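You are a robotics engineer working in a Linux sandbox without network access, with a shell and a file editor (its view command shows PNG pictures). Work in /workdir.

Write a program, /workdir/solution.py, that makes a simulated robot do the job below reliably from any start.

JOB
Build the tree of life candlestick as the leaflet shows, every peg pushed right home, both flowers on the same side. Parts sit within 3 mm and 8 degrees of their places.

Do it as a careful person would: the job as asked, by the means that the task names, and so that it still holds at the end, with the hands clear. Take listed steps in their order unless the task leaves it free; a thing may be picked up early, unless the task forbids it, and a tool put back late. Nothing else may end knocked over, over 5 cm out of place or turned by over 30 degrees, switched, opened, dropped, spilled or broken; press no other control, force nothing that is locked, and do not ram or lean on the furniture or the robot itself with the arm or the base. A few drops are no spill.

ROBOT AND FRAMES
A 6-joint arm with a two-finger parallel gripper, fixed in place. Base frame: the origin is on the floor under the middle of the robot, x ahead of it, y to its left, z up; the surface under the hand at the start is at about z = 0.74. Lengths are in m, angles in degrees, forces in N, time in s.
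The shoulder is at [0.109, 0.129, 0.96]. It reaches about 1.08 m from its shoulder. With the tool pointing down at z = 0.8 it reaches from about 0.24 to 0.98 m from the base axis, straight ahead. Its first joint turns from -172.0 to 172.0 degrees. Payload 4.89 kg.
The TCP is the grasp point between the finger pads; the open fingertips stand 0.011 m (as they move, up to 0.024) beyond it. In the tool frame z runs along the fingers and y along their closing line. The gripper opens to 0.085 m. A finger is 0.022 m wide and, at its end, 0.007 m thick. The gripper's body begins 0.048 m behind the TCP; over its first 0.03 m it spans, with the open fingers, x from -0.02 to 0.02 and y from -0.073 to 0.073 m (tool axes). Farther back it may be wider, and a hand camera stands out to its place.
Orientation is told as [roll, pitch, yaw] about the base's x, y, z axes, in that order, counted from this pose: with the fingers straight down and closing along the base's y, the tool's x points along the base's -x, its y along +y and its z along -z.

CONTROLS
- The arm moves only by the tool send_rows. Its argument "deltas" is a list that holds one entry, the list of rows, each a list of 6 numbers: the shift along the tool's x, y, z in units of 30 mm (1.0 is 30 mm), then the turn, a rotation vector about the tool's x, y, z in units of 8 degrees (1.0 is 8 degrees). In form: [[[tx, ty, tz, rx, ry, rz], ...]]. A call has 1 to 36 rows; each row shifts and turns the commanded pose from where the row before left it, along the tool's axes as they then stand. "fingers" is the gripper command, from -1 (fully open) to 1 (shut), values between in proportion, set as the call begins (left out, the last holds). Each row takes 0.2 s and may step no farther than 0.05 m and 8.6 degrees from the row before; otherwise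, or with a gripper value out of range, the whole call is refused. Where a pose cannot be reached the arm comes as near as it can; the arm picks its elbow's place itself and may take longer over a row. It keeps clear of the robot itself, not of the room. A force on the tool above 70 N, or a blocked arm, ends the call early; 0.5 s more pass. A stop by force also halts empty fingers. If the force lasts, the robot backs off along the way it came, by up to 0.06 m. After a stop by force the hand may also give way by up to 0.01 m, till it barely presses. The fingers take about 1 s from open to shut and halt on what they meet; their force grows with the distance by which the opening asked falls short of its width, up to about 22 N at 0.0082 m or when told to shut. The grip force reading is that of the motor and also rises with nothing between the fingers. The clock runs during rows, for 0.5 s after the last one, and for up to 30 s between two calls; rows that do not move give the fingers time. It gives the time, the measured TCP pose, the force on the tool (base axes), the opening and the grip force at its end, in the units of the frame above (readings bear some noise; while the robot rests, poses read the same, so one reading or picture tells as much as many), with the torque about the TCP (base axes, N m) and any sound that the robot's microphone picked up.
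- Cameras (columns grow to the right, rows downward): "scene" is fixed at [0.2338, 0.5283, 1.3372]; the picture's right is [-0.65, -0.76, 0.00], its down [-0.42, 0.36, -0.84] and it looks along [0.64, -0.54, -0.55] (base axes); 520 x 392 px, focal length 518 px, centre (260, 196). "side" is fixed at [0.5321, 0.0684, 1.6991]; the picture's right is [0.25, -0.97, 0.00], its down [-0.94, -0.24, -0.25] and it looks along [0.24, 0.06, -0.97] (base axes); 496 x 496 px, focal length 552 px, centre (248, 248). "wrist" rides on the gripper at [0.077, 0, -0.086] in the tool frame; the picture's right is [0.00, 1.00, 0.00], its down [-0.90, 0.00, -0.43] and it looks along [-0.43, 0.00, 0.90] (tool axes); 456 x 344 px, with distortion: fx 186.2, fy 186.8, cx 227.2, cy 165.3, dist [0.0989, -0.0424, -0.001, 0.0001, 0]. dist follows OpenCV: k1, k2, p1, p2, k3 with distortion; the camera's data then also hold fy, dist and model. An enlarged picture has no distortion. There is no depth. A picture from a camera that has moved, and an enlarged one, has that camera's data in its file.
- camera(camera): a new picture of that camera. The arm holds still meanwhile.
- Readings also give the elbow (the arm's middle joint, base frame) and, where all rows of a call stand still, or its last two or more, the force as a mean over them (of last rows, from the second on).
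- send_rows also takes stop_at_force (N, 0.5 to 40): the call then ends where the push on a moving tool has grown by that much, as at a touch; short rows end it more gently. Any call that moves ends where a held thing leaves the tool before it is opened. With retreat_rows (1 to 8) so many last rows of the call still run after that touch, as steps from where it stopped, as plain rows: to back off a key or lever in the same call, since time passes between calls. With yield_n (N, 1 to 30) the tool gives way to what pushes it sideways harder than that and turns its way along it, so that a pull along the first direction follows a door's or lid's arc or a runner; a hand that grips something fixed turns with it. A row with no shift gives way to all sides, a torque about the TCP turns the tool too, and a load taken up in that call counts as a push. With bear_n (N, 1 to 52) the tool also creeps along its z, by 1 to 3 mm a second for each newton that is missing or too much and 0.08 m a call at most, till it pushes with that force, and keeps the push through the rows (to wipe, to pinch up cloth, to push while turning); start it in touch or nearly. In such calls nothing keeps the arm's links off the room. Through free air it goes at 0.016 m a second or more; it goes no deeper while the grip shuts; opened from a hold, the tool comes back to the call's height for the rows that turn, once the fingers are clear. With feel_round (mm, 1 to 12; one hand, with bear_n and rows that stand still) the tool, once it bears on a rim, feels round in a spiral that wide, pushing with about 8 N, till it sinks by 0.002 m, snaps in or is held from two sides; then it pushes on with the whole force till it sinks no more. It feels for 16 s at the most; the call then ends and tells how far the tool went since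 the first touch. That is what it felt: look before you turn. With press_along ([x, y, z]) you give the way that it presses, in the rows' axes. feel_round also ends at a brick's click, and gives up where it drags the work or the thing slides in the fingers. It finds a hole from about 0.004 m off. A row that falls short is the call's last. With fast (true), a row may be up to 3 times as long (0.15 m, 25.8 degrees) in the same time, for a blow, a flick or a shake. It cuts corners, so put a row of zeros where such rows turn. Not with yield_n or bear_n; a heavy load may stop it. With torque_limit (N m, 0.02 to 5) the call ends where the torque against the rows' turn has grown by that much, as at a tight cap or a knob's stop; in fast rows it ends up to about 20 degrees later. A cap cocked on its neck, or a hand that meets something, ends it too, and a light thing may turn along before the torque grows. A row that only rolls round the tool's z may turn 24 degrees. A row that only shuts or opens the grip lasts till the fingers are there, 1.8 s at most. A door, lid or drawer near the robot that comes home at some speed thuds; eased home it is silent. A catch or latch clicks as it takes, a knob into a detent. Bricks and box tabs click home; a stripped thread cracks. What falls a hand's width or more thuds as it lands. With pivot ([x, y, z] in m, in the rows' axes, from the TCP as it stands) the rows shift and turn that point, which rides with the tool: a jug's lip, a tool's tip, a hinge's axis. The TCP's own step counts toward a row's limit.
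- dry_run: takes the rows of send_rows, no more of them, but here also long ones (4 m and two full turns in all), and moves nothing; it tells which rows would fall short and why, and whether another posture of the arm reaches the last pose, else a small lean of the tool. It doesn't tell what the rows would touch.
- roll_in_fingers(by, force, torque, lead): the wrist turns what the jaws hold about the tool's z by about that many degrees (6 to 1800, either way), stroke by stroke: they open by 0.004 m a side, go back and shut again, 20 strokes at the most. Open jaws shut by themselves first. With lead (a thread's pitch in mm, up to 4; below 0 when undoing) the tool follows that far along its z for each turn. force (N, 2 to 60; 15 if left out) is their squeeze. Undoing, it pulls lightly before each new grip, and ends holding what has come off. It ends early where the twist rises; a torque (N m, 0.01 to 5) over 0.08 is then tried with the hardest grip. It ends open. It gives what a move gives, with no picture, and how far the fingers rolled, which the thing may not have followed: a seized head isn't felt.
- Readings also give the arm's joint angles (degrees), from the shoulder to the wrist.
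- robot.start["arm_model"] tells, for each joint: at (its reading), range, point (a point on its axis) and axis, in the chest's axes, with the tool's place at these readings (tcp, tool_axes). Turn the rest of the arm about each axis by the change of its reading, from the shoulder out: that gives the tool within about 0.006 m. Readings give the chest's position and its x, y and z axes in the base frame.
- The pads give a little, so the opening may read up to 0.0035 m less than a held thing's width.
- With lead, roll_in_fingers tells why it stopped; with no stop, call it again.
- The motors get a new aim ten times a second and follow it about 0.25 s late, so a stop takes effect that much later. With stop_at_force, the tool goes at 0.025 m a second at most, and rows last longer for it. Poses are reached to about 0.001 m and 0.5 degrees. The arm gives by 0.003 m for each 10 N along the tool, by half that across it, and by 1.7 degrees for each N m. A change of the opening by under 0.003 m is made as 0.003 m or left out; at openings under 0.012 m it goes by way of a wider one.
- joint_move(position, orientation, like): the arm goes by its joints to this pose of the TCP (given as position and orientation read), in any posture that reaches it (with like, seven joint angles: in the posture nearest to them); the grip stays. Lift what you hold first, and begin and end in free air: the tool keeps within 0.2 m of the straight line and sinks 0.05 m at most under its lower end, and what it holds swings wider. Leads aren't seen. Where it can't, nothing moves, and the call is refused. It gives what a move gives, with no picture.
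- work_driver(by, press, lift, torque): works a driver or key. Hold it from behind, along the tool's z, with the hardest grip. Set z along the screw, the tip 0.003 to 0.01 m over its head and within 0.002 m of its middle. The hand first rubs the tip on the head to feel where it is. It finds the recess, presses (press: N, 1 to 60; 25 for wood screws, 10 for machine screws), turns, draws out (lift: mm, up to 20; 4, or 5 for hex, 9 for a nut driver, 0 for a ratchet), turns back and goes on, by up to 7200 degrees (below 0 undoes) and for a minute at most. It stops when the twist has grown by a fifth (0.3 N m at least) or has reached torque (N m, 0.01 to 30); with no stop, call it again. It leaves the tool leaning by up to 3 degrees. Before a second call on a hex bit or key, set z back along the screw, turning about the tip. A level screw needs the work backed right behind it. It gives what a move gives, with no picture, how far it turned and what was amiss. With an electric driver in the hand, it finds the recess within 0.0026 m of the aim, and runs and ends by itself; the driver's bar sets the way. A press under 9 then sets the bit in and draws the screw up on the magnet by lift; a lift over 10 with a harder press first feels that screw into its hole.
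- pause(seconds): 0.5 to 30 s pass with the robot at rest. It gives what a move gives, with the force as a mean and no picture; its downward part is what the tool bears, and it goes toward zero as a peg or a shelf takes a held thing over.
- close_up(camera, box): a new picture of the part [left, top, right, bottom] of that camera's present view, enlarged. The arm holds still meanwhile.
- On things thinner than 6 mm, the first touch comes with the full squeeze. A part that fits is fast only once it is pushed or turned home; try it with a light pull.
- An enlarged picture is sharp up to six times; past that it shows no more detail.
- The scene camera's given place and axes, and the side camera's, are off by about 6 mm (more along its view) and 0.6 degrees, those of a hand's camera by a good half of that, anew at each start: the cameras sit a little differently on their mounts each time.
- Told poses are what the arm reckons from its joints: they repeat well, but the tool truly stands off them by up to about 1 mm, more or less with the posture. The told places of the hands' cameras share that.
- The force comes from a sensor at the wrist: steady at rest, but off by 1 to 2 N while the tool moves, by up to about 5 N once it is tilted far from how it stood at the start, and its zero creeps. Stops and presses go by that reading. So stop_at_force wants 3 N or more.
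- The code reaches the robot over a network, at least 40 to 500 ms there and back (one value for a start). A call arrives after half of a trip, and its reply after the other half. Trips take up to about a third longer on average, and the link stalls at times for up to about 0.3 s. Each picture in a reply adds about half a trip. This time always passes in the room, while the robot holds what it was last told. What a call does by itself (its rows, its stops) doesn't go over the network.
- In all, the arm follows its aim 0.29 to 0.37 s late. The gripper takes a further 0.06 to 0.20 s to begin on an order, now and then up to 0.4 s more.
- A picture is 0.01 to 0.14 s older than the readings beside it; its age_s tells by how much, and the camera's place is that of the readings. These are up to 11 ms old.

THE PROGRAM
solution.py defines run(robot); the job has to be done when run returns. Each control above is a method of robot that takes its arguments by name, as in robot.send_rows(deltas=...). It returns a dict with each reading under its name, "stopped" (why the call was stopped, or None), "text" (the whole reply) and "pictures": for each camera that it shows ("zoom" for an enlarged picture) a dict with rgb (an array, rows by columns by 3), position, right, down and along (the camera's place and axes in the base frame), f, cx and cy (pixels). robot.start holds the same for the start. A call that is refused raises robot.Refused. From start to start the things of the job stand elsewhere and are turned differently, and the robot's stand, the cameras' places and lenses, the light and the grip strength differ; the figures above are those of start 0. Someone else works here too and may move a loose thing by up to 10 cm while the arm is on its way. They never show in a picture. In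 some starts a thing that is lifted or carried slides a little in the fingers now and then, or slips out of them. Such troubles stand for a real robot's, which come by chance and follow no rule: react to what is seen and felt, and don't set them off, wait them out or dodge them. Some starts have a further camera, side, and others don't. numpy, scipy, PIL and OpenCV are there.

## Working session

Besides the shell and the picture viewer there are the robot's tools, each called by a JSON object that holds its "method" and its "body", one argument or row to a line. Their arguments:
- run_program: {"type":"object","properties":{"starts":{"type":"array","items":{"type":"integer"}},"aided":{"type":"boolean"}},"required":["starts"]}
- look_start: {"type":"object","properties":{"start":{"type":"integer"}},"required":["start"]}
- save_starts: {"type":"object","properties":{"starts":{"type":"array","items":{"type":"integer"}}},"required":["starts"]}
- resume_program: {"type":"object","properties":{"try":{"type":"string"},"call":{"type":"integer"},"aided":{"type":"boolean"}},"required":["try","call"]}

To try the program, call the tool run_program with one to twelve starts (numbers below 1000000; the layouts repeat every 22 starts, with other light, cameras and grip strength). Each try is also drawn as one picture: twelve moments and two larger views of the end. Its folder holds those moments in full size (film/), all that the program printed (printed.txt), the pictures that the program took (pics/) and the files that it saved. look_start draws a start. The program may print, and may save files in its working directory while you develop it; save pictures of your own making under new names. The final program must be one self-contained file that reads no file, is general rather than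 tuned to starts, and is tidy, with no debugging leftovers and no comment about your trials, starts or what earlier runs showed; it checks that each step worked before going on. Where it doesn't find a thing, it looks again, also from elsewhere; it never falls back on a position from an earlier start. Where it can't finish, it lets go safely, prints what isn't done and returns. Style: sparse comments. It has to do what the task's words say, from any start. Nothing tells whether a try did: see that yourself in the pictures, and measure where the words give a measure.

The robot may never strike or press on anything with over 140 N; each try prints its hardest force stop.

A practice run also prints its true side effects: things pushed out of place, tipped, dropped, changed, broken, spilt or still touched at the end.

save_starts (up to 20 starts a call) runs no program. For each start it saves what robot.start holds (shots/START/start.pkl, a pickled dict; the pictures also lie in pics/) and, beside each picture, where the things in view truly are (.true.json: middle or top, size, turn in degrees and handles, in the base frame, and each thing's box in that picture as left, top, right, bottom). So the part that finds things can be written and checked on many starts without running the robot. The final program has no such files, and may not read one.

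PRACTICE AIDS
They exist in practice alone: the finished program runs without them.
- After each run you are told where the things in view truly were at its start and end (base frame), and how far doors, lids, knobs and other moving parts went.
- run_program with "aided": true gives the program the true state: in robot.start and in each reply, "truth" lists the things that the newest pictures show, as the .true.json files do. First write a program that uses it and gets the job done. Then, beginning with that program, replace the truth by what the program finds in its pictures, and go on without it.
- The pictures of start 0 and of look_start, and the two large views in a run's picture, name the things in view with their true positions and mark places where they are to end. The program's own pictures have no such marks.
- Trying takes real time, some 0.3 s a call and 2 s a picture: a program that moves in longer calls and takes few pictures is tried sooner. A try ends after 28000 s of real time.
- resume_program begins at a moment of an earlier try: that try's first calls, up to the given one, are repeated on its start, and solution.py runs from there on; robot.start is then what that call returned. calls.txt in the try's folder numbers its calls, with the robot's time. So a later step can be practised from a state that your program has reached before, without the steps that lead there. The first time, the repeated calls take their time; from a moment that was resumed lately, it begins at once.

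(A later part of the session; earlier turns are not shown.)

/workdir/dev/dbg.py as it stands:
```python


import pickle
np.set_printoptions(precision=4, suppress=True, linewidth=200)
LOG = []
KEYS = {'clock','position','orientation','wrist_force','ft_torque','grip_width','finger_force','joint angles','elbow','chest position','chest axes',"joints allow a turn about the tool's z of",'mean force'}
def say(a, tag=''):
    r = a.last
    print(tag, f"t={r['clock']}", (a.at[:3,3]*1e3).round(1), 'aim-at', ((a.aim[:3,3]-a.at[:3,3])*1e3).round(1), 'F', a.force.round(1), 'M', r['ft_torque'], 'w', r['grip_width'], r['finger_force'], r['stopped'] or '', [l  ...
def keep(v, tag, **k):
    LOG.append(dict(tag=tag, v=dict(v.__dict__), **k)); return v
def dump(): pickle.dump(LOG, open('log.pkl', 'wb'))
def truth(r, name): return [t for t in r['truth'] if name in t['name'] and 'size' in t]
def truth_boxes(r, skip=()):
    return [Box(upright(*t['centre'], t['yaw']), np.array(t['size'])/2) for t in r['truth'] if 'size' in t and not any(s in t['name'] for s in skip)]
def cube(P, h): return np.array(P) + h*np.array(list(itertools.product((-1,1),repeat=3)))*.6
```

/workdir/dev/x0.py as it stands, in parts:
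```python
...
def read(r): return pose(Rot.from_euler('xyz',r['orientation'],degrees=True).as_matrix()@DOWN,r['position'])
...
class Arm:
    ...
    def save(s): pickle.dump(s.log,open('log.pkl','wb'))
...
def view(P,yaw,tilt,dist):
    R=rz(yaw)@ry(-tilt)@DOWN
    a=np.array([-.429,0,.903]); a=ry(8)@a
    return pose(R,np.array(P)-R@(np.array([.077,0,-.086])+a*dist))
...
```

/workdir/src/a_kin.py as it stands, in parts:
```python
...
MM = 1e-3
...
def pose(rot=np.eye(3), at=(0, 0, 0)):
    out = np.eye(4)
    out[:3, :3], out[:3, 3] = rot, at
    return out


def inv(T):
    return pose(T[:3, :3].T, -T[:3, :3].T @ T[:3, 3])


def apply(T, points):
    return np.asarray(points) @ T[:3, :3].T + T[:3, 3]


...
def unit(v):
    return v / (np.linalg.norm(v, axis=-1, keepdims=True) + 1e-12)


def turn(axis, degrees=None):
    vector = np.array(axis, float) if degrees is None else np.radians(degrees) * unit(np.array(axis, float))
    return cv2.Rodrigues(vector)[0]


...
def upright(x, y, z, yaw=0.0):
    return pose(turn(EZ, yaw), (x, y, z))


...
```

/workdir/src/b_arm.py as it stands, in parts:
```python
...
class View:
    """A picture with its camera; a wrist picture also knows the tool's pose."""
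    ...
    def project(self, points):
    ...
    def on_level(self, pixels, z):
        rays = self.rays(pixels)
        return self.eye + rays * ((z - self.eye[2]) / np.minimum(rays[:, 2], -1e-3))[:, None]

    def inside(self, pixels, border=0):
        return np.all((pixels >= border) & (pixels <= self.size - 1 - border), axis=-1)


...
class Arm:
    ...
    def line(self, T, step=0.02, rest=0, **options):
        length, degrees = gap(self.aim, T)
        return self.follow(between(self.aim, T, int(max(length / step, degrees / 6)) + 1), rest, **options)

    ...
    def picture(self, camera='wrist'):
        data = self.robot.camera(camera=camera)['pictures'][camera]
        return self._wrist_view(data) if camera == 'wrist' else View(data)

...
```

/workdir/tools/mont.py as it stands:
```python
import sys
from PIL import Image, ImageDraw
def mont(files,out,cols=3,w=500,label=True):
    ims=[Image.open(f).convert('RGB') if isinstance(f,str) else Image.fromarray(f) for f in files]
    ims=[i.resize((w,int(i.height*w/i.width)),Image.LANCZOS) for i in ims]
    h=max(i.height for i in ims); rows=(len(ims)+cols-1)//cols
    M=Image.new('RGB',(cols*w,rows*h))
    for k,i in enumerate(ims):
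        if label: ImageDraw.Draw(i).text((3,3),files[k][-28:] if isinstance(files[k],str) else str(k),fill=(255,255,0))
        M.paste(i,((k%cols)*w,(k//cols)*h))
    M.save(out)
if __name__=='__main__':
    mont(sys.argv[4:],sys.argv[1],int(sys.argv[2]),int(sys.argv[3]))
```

View /workdir/view/a.png

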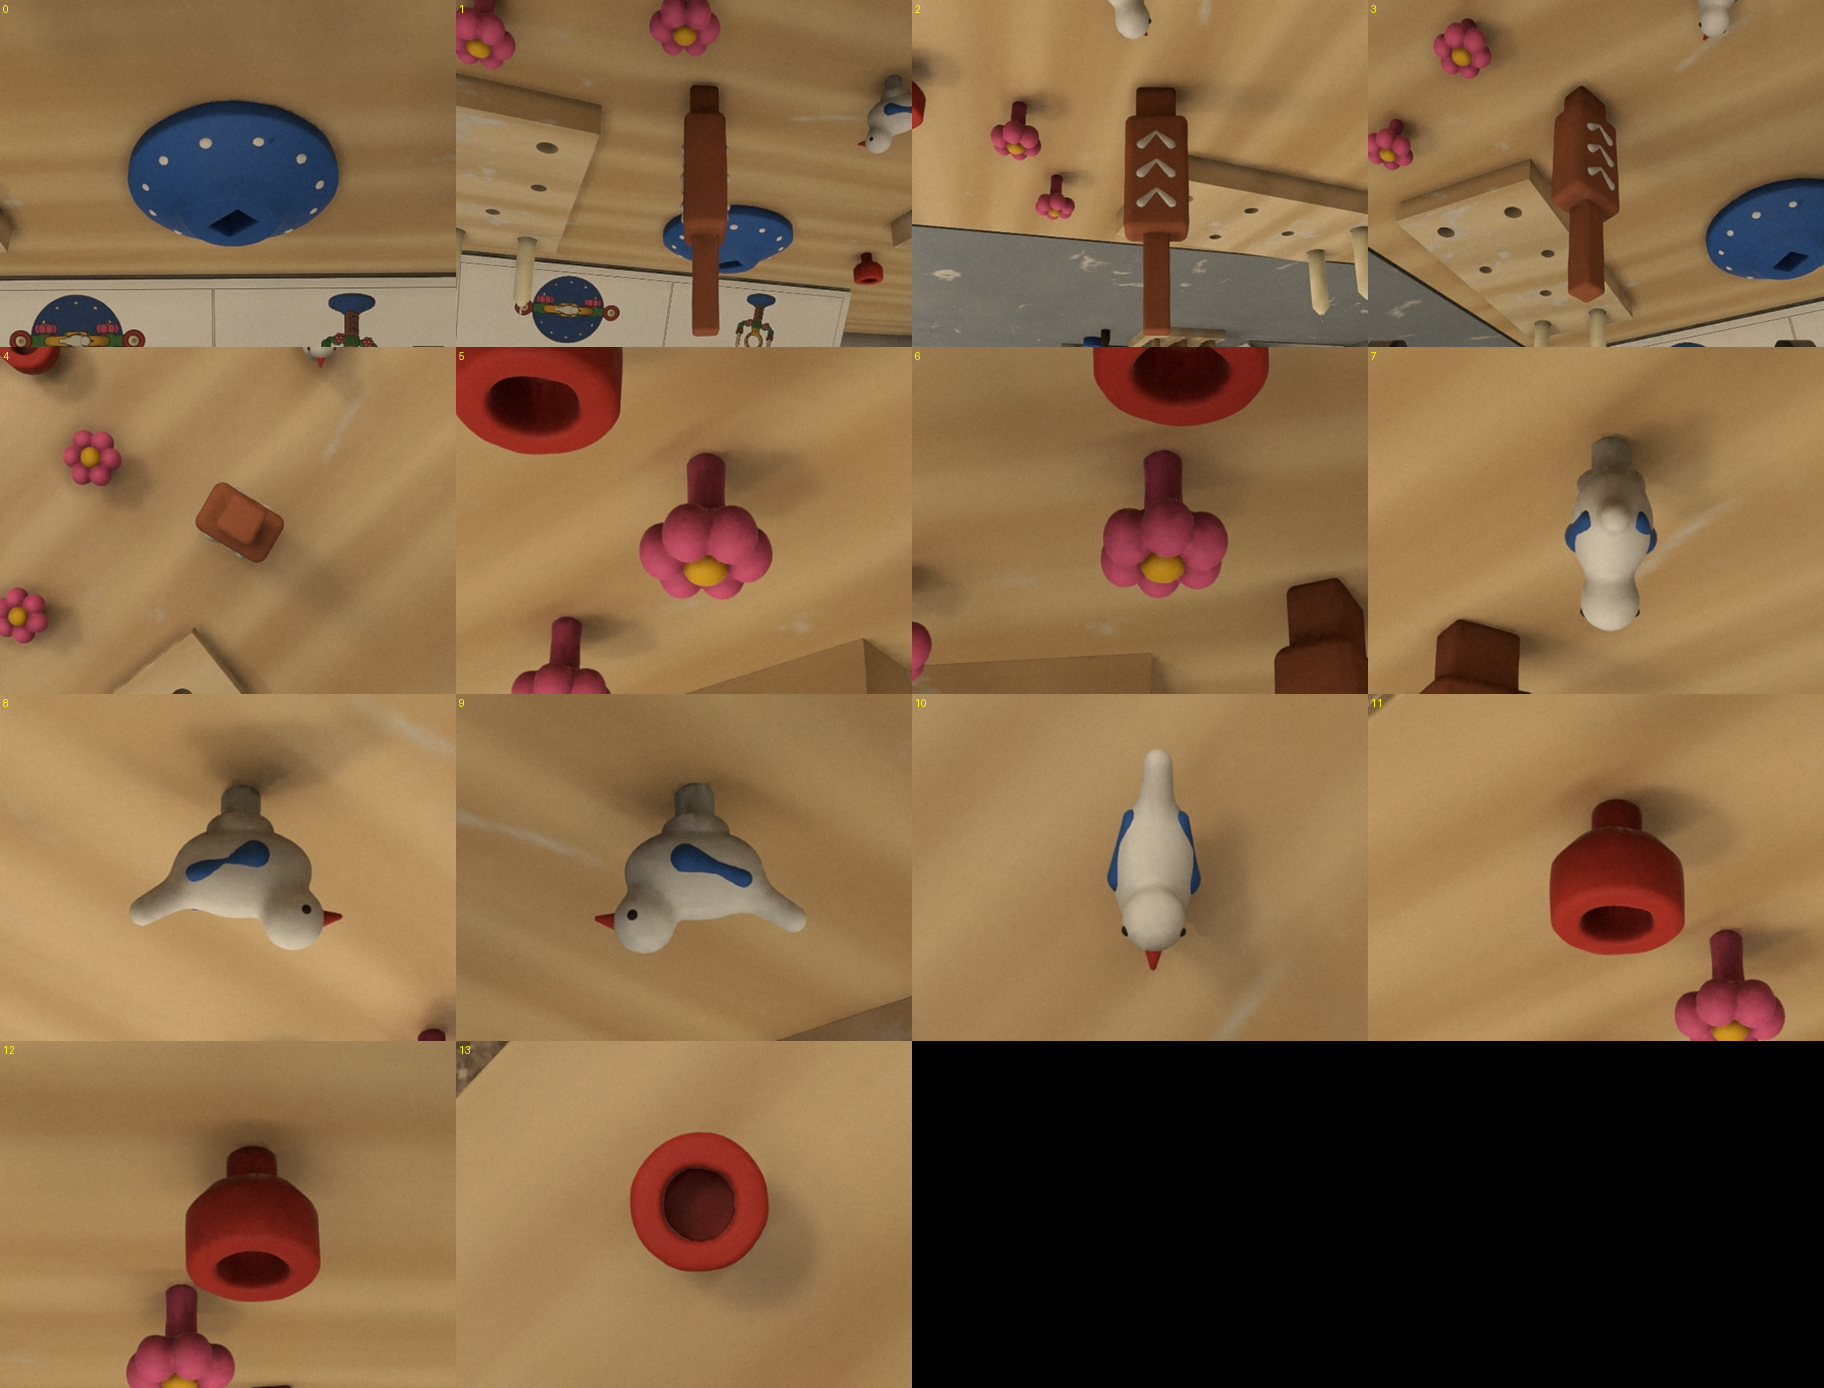

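View /workdir/view/b.png

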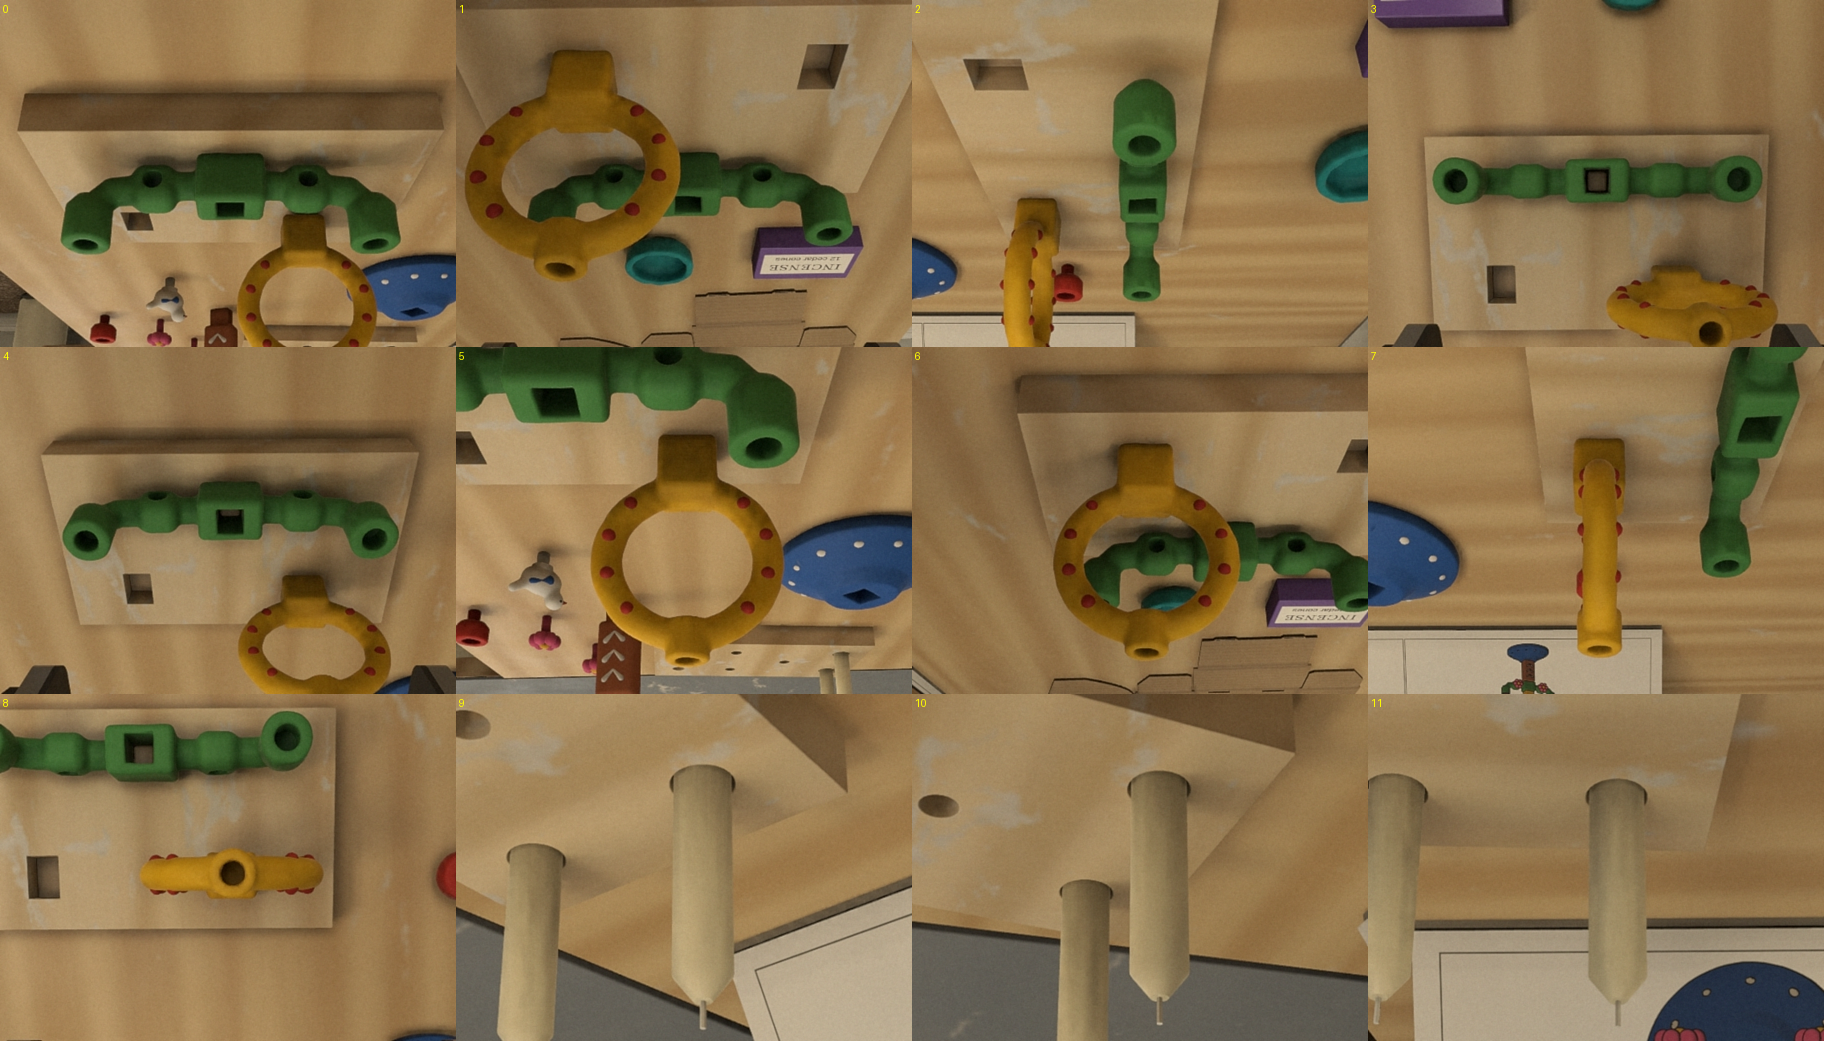

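```bash
cd /workdir; cat > dev/meas.py <<'E'
import sys; sys.path.insert(0,'/workdir/tools')
from mont import mont
exec(open('/workdir/src/a_kin.py').read()+open('/workdir/src/b_arm.py').read()+open('/workdir/dev/dbg.py').read())
def load(run):
    L=pickle.load(open(f'/workdir/runs/{run}/log.pkl','rb'))
    for l in L:
        v=View.__new__(View); v.__dict__.update(l['v']); l['v']=v
    return L
L=load('006_start8')
obs=[]
for l in L[:8]:
    v=l['v']; im=v.rgb.astype(np.float32)
    blue=(im[...,2]>im[...,0]*1.3).astype(np.uint8)
    n,lab,st,ce=cv2.connectedComponentsWithStats(1-cv2.morphologyEx(blue,cv2.MORPH_CLOSE,np.ones((3,3))))
    pts=[]
    for i in range(1,n):
        if 15<st[i,4]<400 and im[lab==i][:,0].mean()>70:
            m=cv2.dilate((lab==i).astype(np.uint8),np.ones((5,5)))>0
            r=im[...,0][m]; w=np.clip((r-np.percentile(r,10))/(np.percentile(r,75)-np.percentile(r,10)),0,1)
            yy,xx=np.nonzero(m); pts.append([(xx@w)/w.sum(),(yy@w)/w.sum()])
    pts=np.array(pts); P=v.on_level(pts,.752); d=P-[.862,.034,.752]; ok=abs(np.linalg.norm(d,axis=1)-.044)<.008
    k=np.round((np.degrees(np.arctan2(d[:,1],d[:,0]))+4)/30).astype(int)%12
    obs.append((v,pts[ok],k[ok]))
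def res(x):
    D=pose(turn(x[3:6]),x[:3]); P=x[6:].reshape(12,3); out=[]
    for v,pts,k in obs: v.camera=v.told@D; out.append((v.project(P[k])-pts).ravel())
    return np.concatenate(out)
a=np.radians(np.arange(12)*30-4)
x0=np.r_[np.zeros(6),([.862,.034,.74]+np.c_[.045*np.cos(a),.045*np.sin(a),0*a+.012]).ravel()]
r=least_squares(res,x0,x_scale=1e-3);x=r.x
P=x[6:].reshape(12,3);c=P.mean(0)
D=pose(turn(x[3:6]),x[:3])
for l in L: l['v'].camera=l['v'].told@D
def rect(v,T,ur,vr,axes=(0,2),off=0,s=6):
    u=np.arange(ur[0]*s,ur[1]*s)/s; w=np.arange(vr[1]*s,vr[0]*s,-1)/s
    G=np.zeros((len(w),len(u),3))+off; G[...,axes[0]]=u[None]; G[...,axes[1]]=w[:,None]
    px=v.project(apply(T,G*MM)).astype(np.float32); im=cv2.remap(v.rgb,px[...,0],px[...,1],cv2.INTER_CUBIC)
    im=np.clip(im*1.35,0,255).astype(np.uint8); g=im.copy()
    for t in range(ur[0],ur[1]):
        if t%5==0: cv2.line(g,((t-ur[0])*s,0),((t-ur[0])*s,9999),(255,255,255) if t%10==0 else (0,0,0),1)
    for t in range(vr[0],vr[1]):
        if t%5==0: cv2.line(g,(0,(vr[1]-t)*s),(9999,(vr[1]-t)*s),(255,255,255) if t%10==0 else (0,0,0),1)
    im=cv2.addWeighted(im,.7,g,.3,0)
    for t in range(ur[0],ur[1]):
        if t%10==0: cv2.putText(im,str(t),((t-ur[0])*s,12),0,.4,(0,0,255))
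    for t in range(vr[0],vr[1]):
        if t%10==0: cv2.putText(im,str(t),(0,(vr[1]-t)*s),0,.4,(0,0,255))
    return im
if __name__=='__main__':
    print([len(o[1]) for o in obs],'he',x[:3]*1e3,np.degrees(x[3:6]),'rms',r.fun.std())
    print(c,np.linalg.norm(P-c,axis=1)*1e3,(P[:,2]-.74)*1e3,np.degrees(np.arctan2(*(P-c)[:,1::-1].T))%30)
    from PIL import Image
    B=upright(.614,.088,.762,40);W=upright(.683,.071,.762,40);K=upright(.787,-.132,.74,59)
    a=np.vstack([rect(L[22]['v'],B,(-85,85),(-10,55)),rect(L[25]['v'],B,(-85,85),(-20,20),(0,1),44),rect(L[25]['v'],B,(-85,85),(-20,20),(0,1),22)])
    b=np.hstack([rect(L[27]['v'],W,(-45,45),(-10,135)),rect(L[10]['v'],K,(-25,25),(-10,135)),rect(L[9]['v'],K,(-20,20),(-10,135),(1,2))])
    Image.fromarray(np.hstack([a,b])).save('/workdir/view/a.png')
    ims=[rect(L[13]['v'],upright(.757,-.197,.74,0),(-25,25),(-5,45),(1,2),s=9),rect(L[16]['v'],upright(.7,-.096,.74,179),(-25,25),(-5,45),s=9),rect(L[19]['v'],upright(.707,-.224,.74,0),(-25,25),(-5,45),(1,2),s=9),rect(L[31]['v'],upright(.983,-.07,.749,0),(-25,25),(20,70),(1,2),s=9)]
    ims2=[rect(L[0]['v'],upright(*c[:2],.74,-4),(-25,25),(-25,25),(0,1),30,s=9),rect(L[18]['v'],upright(.7,-.096,.74,179),(-25,25),(-25,25),(0,1),22,s=9),rect(L[21]['v'],upright(.707,-.224,.74,0),(-25,25),(-25,25),(0,1),27,s=9),rect(L[30]['v'],W,(-25,25),(-25,25),(0,1),95,s=9)]
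    Image.fromarray(np.vstack([np.hstack(ims),np.hstack(ims2)])).save('/workdir/view/b.png')
E
python3 dev/meas.py
```

```text
[12, 12, 11, 10, 12, 12, 12, 12] he [-2.6921  2.2138 -3.6387] [ 0.209  -0.0219 -0.0881] rms 0.2406066774705786
[0.8612 0.0348 0.7529] [44.5522 44.5643 44.2338 44.4607 44.3354 44.3637 44.4757 44.5939 44.229  44.447  44.4806 44.4585] [12.8025 12.8926 12.9418 13.015  12.9447 12.8928 12.8588 12.8472 12.8901 12.8455 12.9535 12.8975] [26.1587 26.2475 26.3657 26.3288 26.2905 26.2404 26.0559 26.1667 26.2185 26.259  26.2633 26.2252]
```

View /workdir/view/a.png

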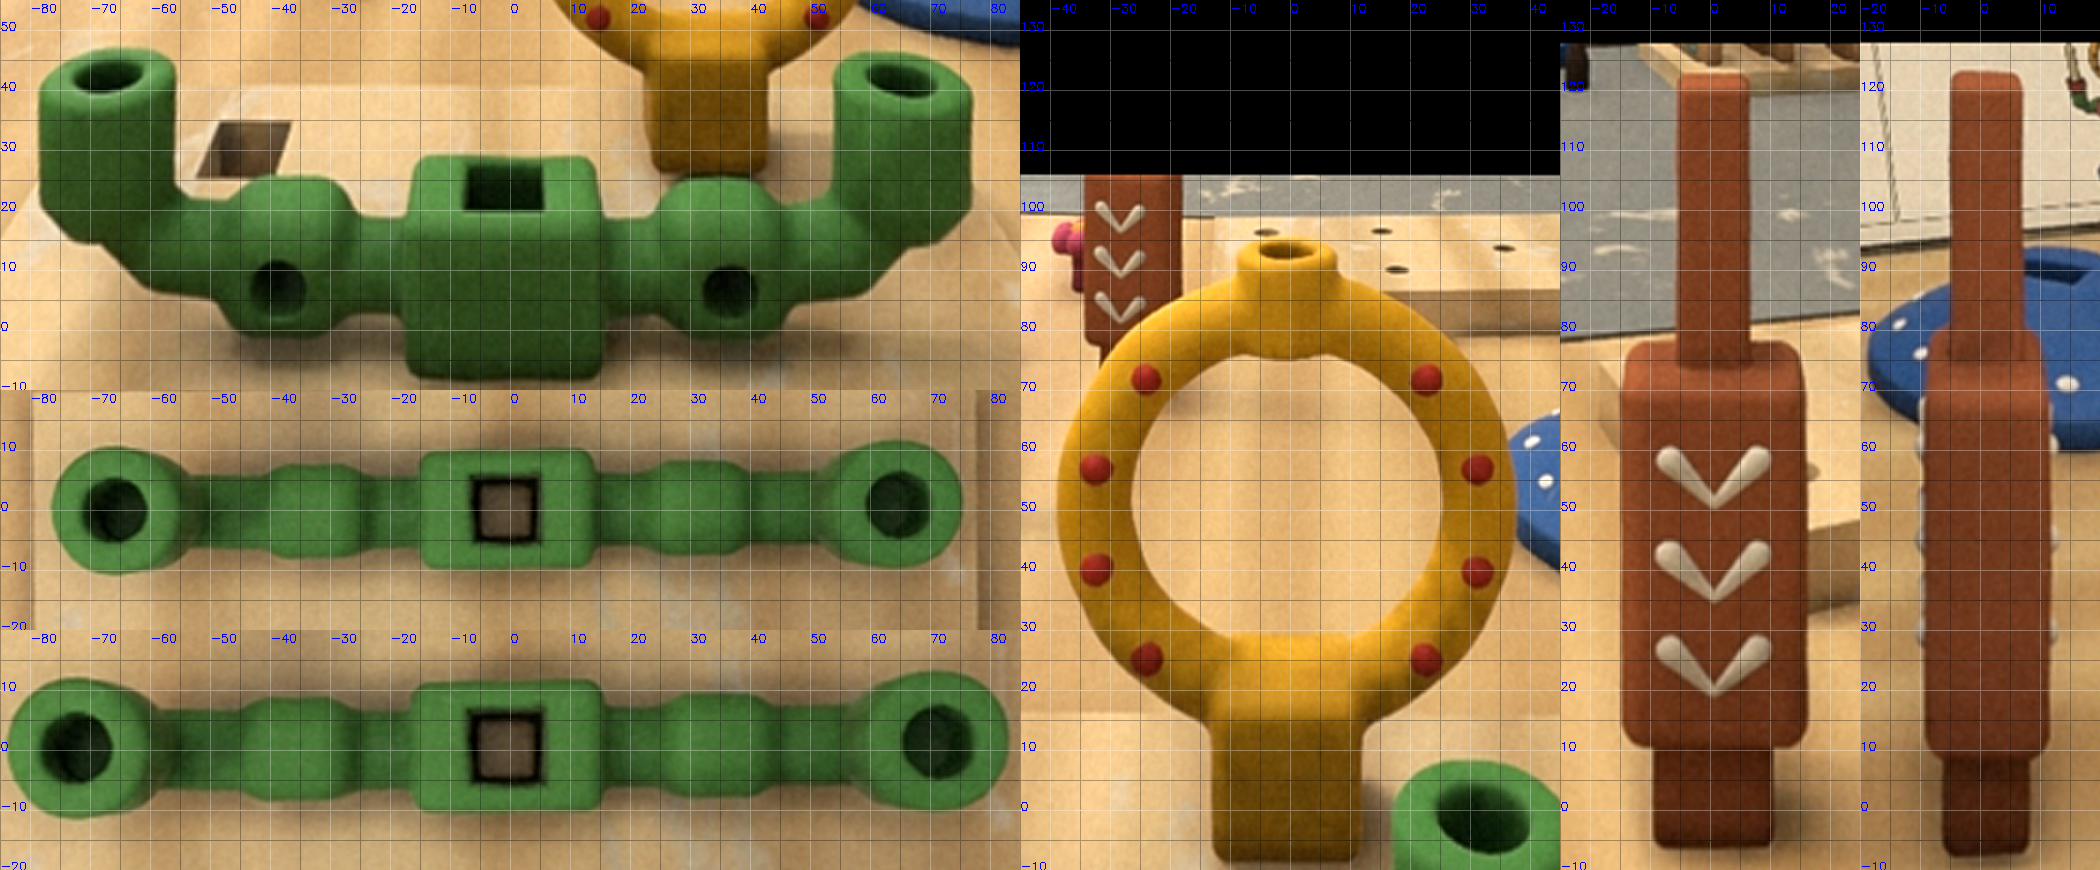

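View /workdir/view/b.png

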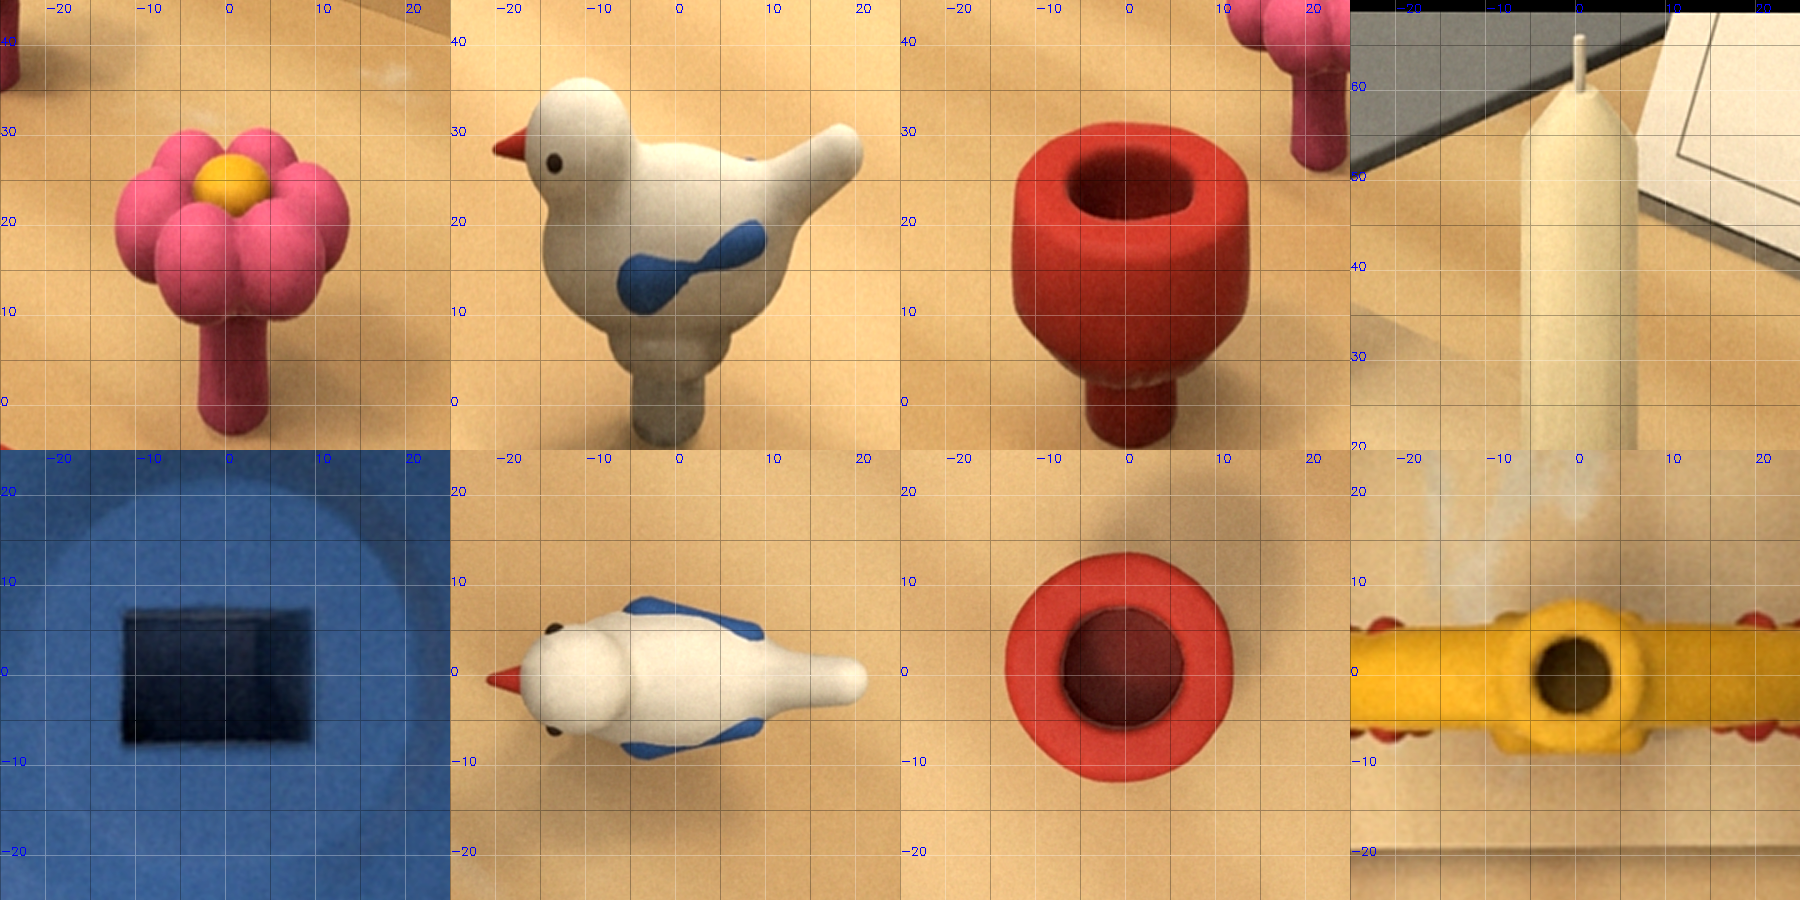

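```bash
cd /workdir; python3 - <<'E'
import pickle,sys,numpy as np
sys.path.insert(0,'tools')
from mont import mont
ims=[pickle.load(open(f'shots/{s}/start.pkl','rb'))['pictures']['wrist']['rgb'] for s in range(20)]
mont(ims,'view/a.png',5,380)
E
```

```text
(no output)
```

View /workdir/view/a.png

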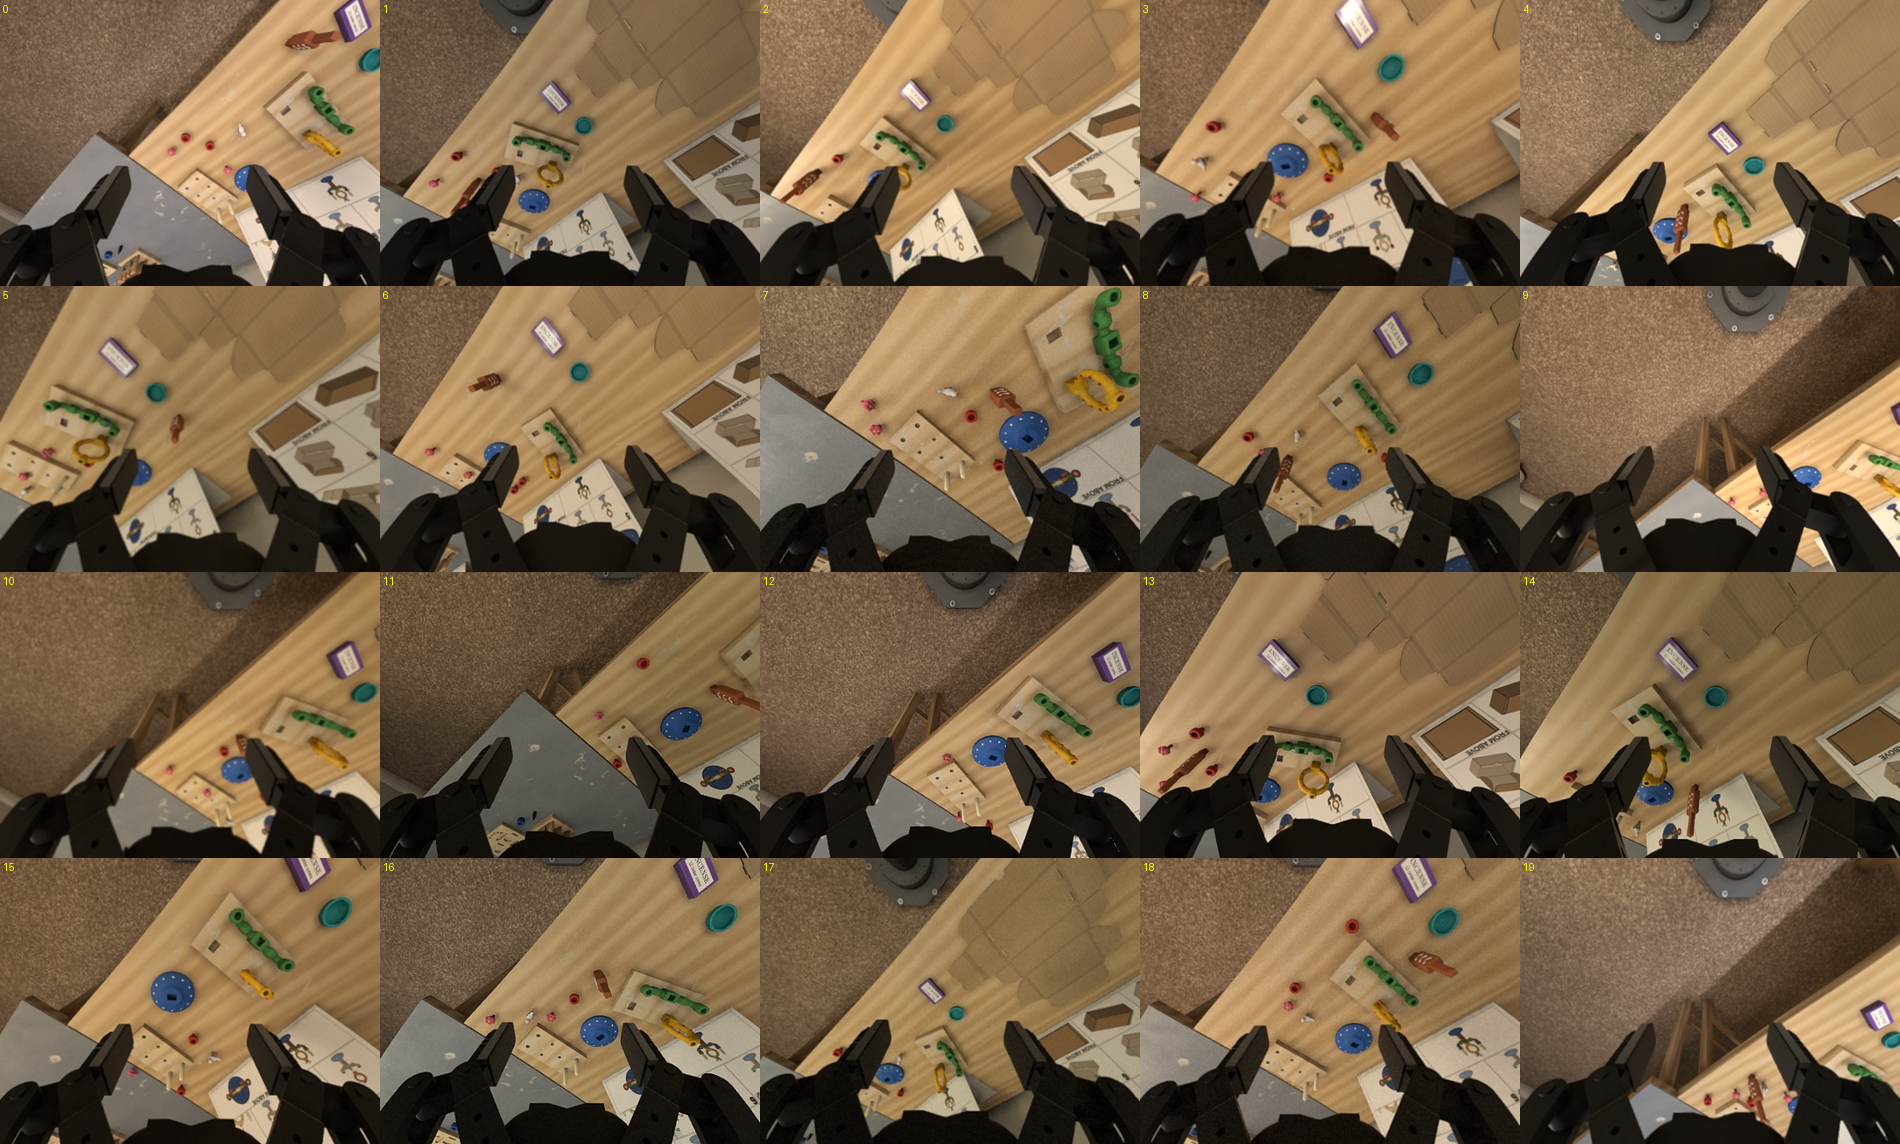

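{"method": "save_starts", "body": {
  "starts": [22,23,24,25,26,27,28,29,30,31,32,33,34,35,36,37,38,39,40,41]
}}

```text
shots/22: start.pkl, pics/000_scene.true.json, pics/000_wrist.true.json, pics/000_side.true.json
shots/23: start.pkl, pics/000_scene.true.json, pics/000_wrist.true.json, pics/000_side.true.json
shots/24: start.pkl, pics/000_scene.true.json, pics/000_wrist.true.json, pics/000_side.true.json
shots/25: start.pkl, pics/000_scene.true.json, pics/000_wrist.true.json, pics/000_side.true.json
shots/26: start.pkl, pics/000_scene.true.json, pics/000_wrist.true.json, pics/000_side.true.json
shots/27: start.pkl, pics/000_scene.true.json, pics/000_wrist.true.json, pics/000_side.true.json
shots/28: start.pkl, pics/000_scene.true.json, pics/000_wrist.true.json, pics/000_side.true.json
shots/29: start.pkl, pics/000_scene.true.json, pics/000_wrist.true.json, pics/000_side.true.json
shots/30: start.pkl, pics/000_scene.true.json, pics/000_wrist.true.json, pics/000_side.true.json
shots/31: start.pkl, pics/000_scene.true.json, pics/000_wrist.true.json, pics/000_side.true.json
shots/32: start.pkl, pics/000_scene.true.json, pics/000_wrist.true.json, pics/000_side.true.json
shots/33: start.pkl, pics/000_scene.true.json, pics/000_wrist.true.json, pics/000_side.true.json
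shots/34: start.pkl, pics/000_scene.true.json, pics/000_wrist.true.json, pics/000_side.true.json
shots/35: start.pkl, pics/000_scene.true.json, pics/000_wrist.true.json, pics/000_side.true.json
shots/36: start.pkl, pics/000_scene.true.json, pics/000_wrist.true.json, pics/000_side.true.json
shots/37: start.pkl, pics/000_scene.true.json, pics/000_wrist.true.json, pics/000_side.true.json
shots/38: start.pkl, pics/000_scene.true.json, pics/000_wrist.true.json, pics/000_side.true.json
shots/39: start.pkl, pics/000_scene.true.json, pics/000_wrist.true.json, pics/000_side.true.json
shots/40: start.pkl, pics/000_scene.true.json, pics/000_wrist.true.json, pics/000_side.true.json
shots/41: start.pkl, pics/000_scene.true.json, pics/000_wrist.true.json, pics/000_side.true.json
```

```bash
cd /workdir; python3 - <<'E'
import pickle,json
for s in (0,22,2,24,5,27):
    d=pickle.load(open(f'shots/{s}/start.pkl','rb'));T=json.load(open(f'shots/{s}/pics/000_side.true.json'))['things']
    print(s,d['position'],d['pictures']['scene']['position'],[(t['centre'],t['yaw'],t['tilt']) for t in T if 'flower' in t['name'] or 'foot' in t['name']])
print([len(pickle.load(open(f'shots/{s}/start.pkl','rb'))['pictures']) for s in range(22,42)])
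import glob
for s in list(range(20))+list(range(22,42)):
  for c in ('side','scene','wrist'):
    for t in json.load(open(f'shots/{s}/pics/000_{c}.true.json'))['things']:
        if 'leaflet' in t['name']: print(s,t)
E
cat > src/c_shape.py <<'E'


# ---------------------------------------------------------------- the parts
# A shape is a list of convex pieces, each the hull of balls (x, y, z, radius), written in mm.
# A part's origin is the middle of its underside; z runs up its peg, x along its wide side.

def ring(radius, z, x=0.0, n=32, rounding=0.0):
    a = np.arange(n) * 2 * np.pi / n
    return np.c_[x + radius * np.cos(a), radius * np.sin(a), z + 0 * a, rounding + 0 * a]


def lathe(profile, x=0.0):
    return np.vstack([ring(r, z, x) for r, z in profile])


def post(radius, low, high, x=0.0, edge=1.0):
    return lathe([(radius - edge, low), (radius - 0.3 * edge, low + 0.3 * edge), (radius, low + edge),
                  (radius, high - edge), (radius - 0.3 * edge, high - 0.3 * edge), (radius - edge, high)], x)


def brick(a, b, low, high, edge):
    corners = itertools.product((edge - a, a - edge), (edge - b, b - edge), (low + edge, high - edge))
    return np.array([(*c, edge) for c in corners])


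def egg(centre, radii):
    small = min(radii)
    rim = np.array([(np.cos(a) * np.cos(b), np.sin(a) * np.cos(b), np.sin(b))
                    for a in np.arange(12) * np.pi / 6 for b in np.arange(-2, 3) * np.pi / 4])
    rim = np.unique((rim * (np.array(radii) - small)).round(3), axis=0)
    return np.c_[rim + centre, np.full(len(rim), small)]


def rod(*balls):
    return np.array(balls, float)


E
cat > dev/shapes_param.py <<'E'
def foot_shape(p): return [lathe([(p['r']-1,0),(p['r'],1),(p['r'],p['h1']),(p['r']-1.5,p['h1']+1.5),(p['r2'],p['h2'])]), lathe([(p['r2'],p['h2']),(p['r3'],30)])]
def trunk_shape(p): return [brick(p['a0'],p['b0'],0,20,1),brick(p['a1'],p['b1'],p['z1'],p['z2'],p['e']),brick(p['a2'],p['a2'],70,p['z3'],1.2)]
def bough_shape(p):
    out=[brick(p['a'],p['b'],0,p['h'],2.5)]
    for s in (-1,1):
        boss=post(p['rb'],-p['wb'],p['wb'],edge=p['eb'])[:,[0,2,1,3]]+[s*p['xb'],0,p['zb'],0]
        out+=[boss,rod((s*12,0,p['za'],p['ra']),(s*p['xb'],0,p['za'],p['ra'])),rod((s*p['xb'],0,p['za'],p['ra']),(s*p['x2'],0,p['z2'],p['ra'])),rod((s*p['x2'],0,p['z2'],p['ra']),(s*p['xc'],0,p['z3'],p['ra'])),
              lathe([(p['rc']-5,p['zc']-4),(p['rc'],p['zc']),(p['rc'],p['top']-1.5),(p['rc']-1.5,p['top'])],s*p['xc'])]
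    return out
def wreath_shape(p):
    a=np.arange(25)*np.pi/12; c=np.c_[p['R']*np.sin(a),0*a,p['zc']+p['R']*np.cos(a),0*a+p['r']]
    return [brick(p['a'],p['b'],0,p['h'],2.5),post(p['rt'],p['z1'],p['top'],edge=1.5)]+[c[i:i+2] for i in range(24)]
def flower_shape(p):
    return [post(p['r'],0,20,edge=.8),egg((0,0,p['zc']),(p['rc'],p['rc'],p['rc']))]+[egg((p['R']*np.cos(a),p['R']*np.sin(a),p['z']),(p['rp'],p['rp'],p['hp'])) for a in np.arange(6)*np.pi/3]
def socket_shape(p): return [post(p['r'],0,12,edge=.8),lathe([(p['r1'],p['z1']),(p['R'],p['z2']),(p['R'],p['top']-1.2),(p['R']-1.2,p['top'])])]
def candle_shape(p): return [lathe([(p['r'],0),(p['r'],p['z1']),(p['r2'],p['z2'])])]
def bird_shape(p): return [post(p['r'],0,10,edge=.8),post(p['rc'],p['z1'],p['z1']+6,edge=1.2),egg((p['xb'],0,p['zb']),(p['a'],p['b'],p['c'])),rod((p['xh'],0,p['zh'],p['rh'])),rod((p['xh']+2,0,p['zb']+2,p['rn']),(p['xh'],0,p['zh']-2,p['rn']-1)),rod((p['x1'],0,p['zt1'],p['r1']),(p['x2'],0,p['zt2'],p['r2']))]
PAR=dict(
 foot=dict(r=54,h1=7,r2=29,h2=21,r3=21.5),
 trunk=dict(a0=10,b0=7,a1=15,b1=10,z1=16,z2=76,e=3,a2=6,z3=123.5),
 bough=dict(a=16,b=11,h=24,rb=11.5,wb=9,eb=3,xb=37,zb=12,za=12,ra=7,x2=55,z2=15,xc=66,z3=22,rc=11,zc=21,top=44),
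 wreath=dict(R=32,zc=51,r=6,a=12,b=11,h=24,rt=8,z1=78,top=95),
 flower=dict(r=3.7,zc=23,rc=4.5,R=8,z=21,rp=5,hp=6.2),
 socket=dict(r=5,r1=7,z1=9,R=13,z2=15,top=27),
 candle=dict(r=6.4,z1=55,r2=1.5,z2=61),
 bird=dict(r=4,rc=7,z1=8,xb=0,zb=19.5,a=14,b=8,c=9,xh=-9.5,zh=30,rh=5.8,rn=5.5,x1=9,zt1=22,r1=4,x2=18.5,zt2=29,r2=2.6))
E
cat > src/d_fit.py <<'E'


# ---------------------------------------------------------------- fitting shapes to pictures

CIRCLE = ring(1.004, 0, n=24)[:, :2]


def hulls(pieces, T, view):
    """Each piece's outline in a view, as pixels and as points in the part's frame."""
    eye = apply(inv(T), view.eye)
    out = []
    for piece in pieces:
        points = piece[:, :3]
        if piece[0, 3] > 0:
            ray = unit(points - eye)
            u = unit(ray @ [[0, -0.8, 0.5], [0.8, 0, -0.33], [-0.5, 0.33, 0]])
            axes = np.stack([u, np.cross(ray, u)], 1) * piece[:, 3, None, None]
            points = (points[:, None] + CIRCLE @ axes).reshape(-1, 3)
        pixels = view.project(apply(T, points))
        corners = cv2.convexHull(pixels.astype(np.float32), returnPoints=False)[:, 0]
        out.append((pixels[corners], points[corners]))
    return out


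def paint(outlines, size, mask=None):
    mask = np.zeros(size[::-1], np.uint8) if mask is None else mask
    for pixels, _ in outlines:
        cv2.fillConvexPoly(mask, (np.clip(pixels, -4e3, 4e3) * 16).round().astype(np.int32), 1, shift=4)
    return mask


def sample(image, pixels):
    pixels = np.asarray(pixels, np.float32)
    flat = pixels.reshape(len(pixels), -1, 2)
    out = cv2.remap(image, flat[..., 0], flat[..., 1], cv2.INTER_LINEAR, borderMode=cv2.BORDER_REPLICATE)
    return out.reshape(pixels.shape[:-1] + image.shape[2:])


def silhouette(pieces, T, view, hidden=None, count=220):
    """Evenly spaced points of a part's outer outline, and their outward normals in the picture."""
    outlines = hulls(pieces, T, view)
    mask = paint(outlines, view.size)
    spacing = max(1.5, np.sqrt(mask.sum()) * 6 / count)
    points, normals = [], []
    for pixels, corners in outlines:
        edges = np.roll(pixels, -1, 0) - pixels
        run = np.r_[0, np.cumsum(np.linalg.norm(edges, axis=1))]
        at = np.arange(spacing / 2, run[-1], max(spacing, run[-1] / 600))
        k = np.searchsorted(run, at) - 1
        share = ((at - run[k]) / (run[k + 1] - run[k]))[:, None]
        points.append(corners[k] * (1 - share) + np.roll(corners, -1, 0)[k] * share)
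        normals.append(unit(edges[k, ::-1] * [1, -1]))
    points, normals = np.vstack(points), np.vstack(normals)
    if not len(points):
        return points, normals
    pixels = view.project(apply(T, points))
    good = view.inside(pixels, 4) & (sample(mask, pixels + 1.7 * normals) == 0) & (sample(mask, pixels + 3.5 * normals) == 0)
    if hidden is not None:
        good &= sample(hidden, pixels) == 0
    return points[good], normals[good]
E
```

```text
0 [0.624, -0.0732, 1.0735] [0.2338 0.5283 1.3372] [([0.895, 0.129, 0.755], -50.0, 0), ([0.85, 0.045, 0.754], -134.0, 0), ([0.786, -0.127, 0.754], 58.0, 0)]
22 [0.4767, 0.204, 1.0551] [ 0.8564 -0.4433  1.4976] [([0.895, 0.129, 0.755], -50.0, 0), ([0.85, 0.045, 0.754], -134.0, 0), ([0.786, -0.127, 0.754], 58.0, 0)]
2 [0.4418, 0.2424, 1.0744] [ 0.8453 -0.6818  1.451 ] [([0.731, 0.02, 0.755], -69.0, 0), ([0.874, -0.027, 0.754], 169.0, 0), ([0.93, -0.222, 0.754], 145.0, 180)]
24 [0.5256, -0.2304, 1.0723] [ 0.9434 -0.6718  1.4551] [([0.731, 0.02, 0.755], -69.0, 0), ([0.874, -0.027, 0.754], 169.0, 0), ([0.93, -0.222, 0.754], 145.0, 180)]
5 [0.4948, 0.3801, 1.0432] [ 0.882  -0.5503  1.8886] [([0.774, 0.203, 0.755], -140.0, 0), ([0.692, -0.025, 0.749], -136.0, 64), ([0.757, -0.098, 0.763], -38.0, 0)]
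27 [0.5203, -0.2514, 0.9931] [ 0.6636 -0.5239  1.5327] [([0.774, 0.203, 0.755], -140.0, 0), ([0.692, -0.025, 0.749], -136.0, 64), ([0.757, -0.098, 0.763], -38.0, 0)]
[3, 3, 3, 3, 3, 3, 3, 3, 3, 3, 3, 3, 3, 3, 3, 3, 3, 3, 3, 3]
```

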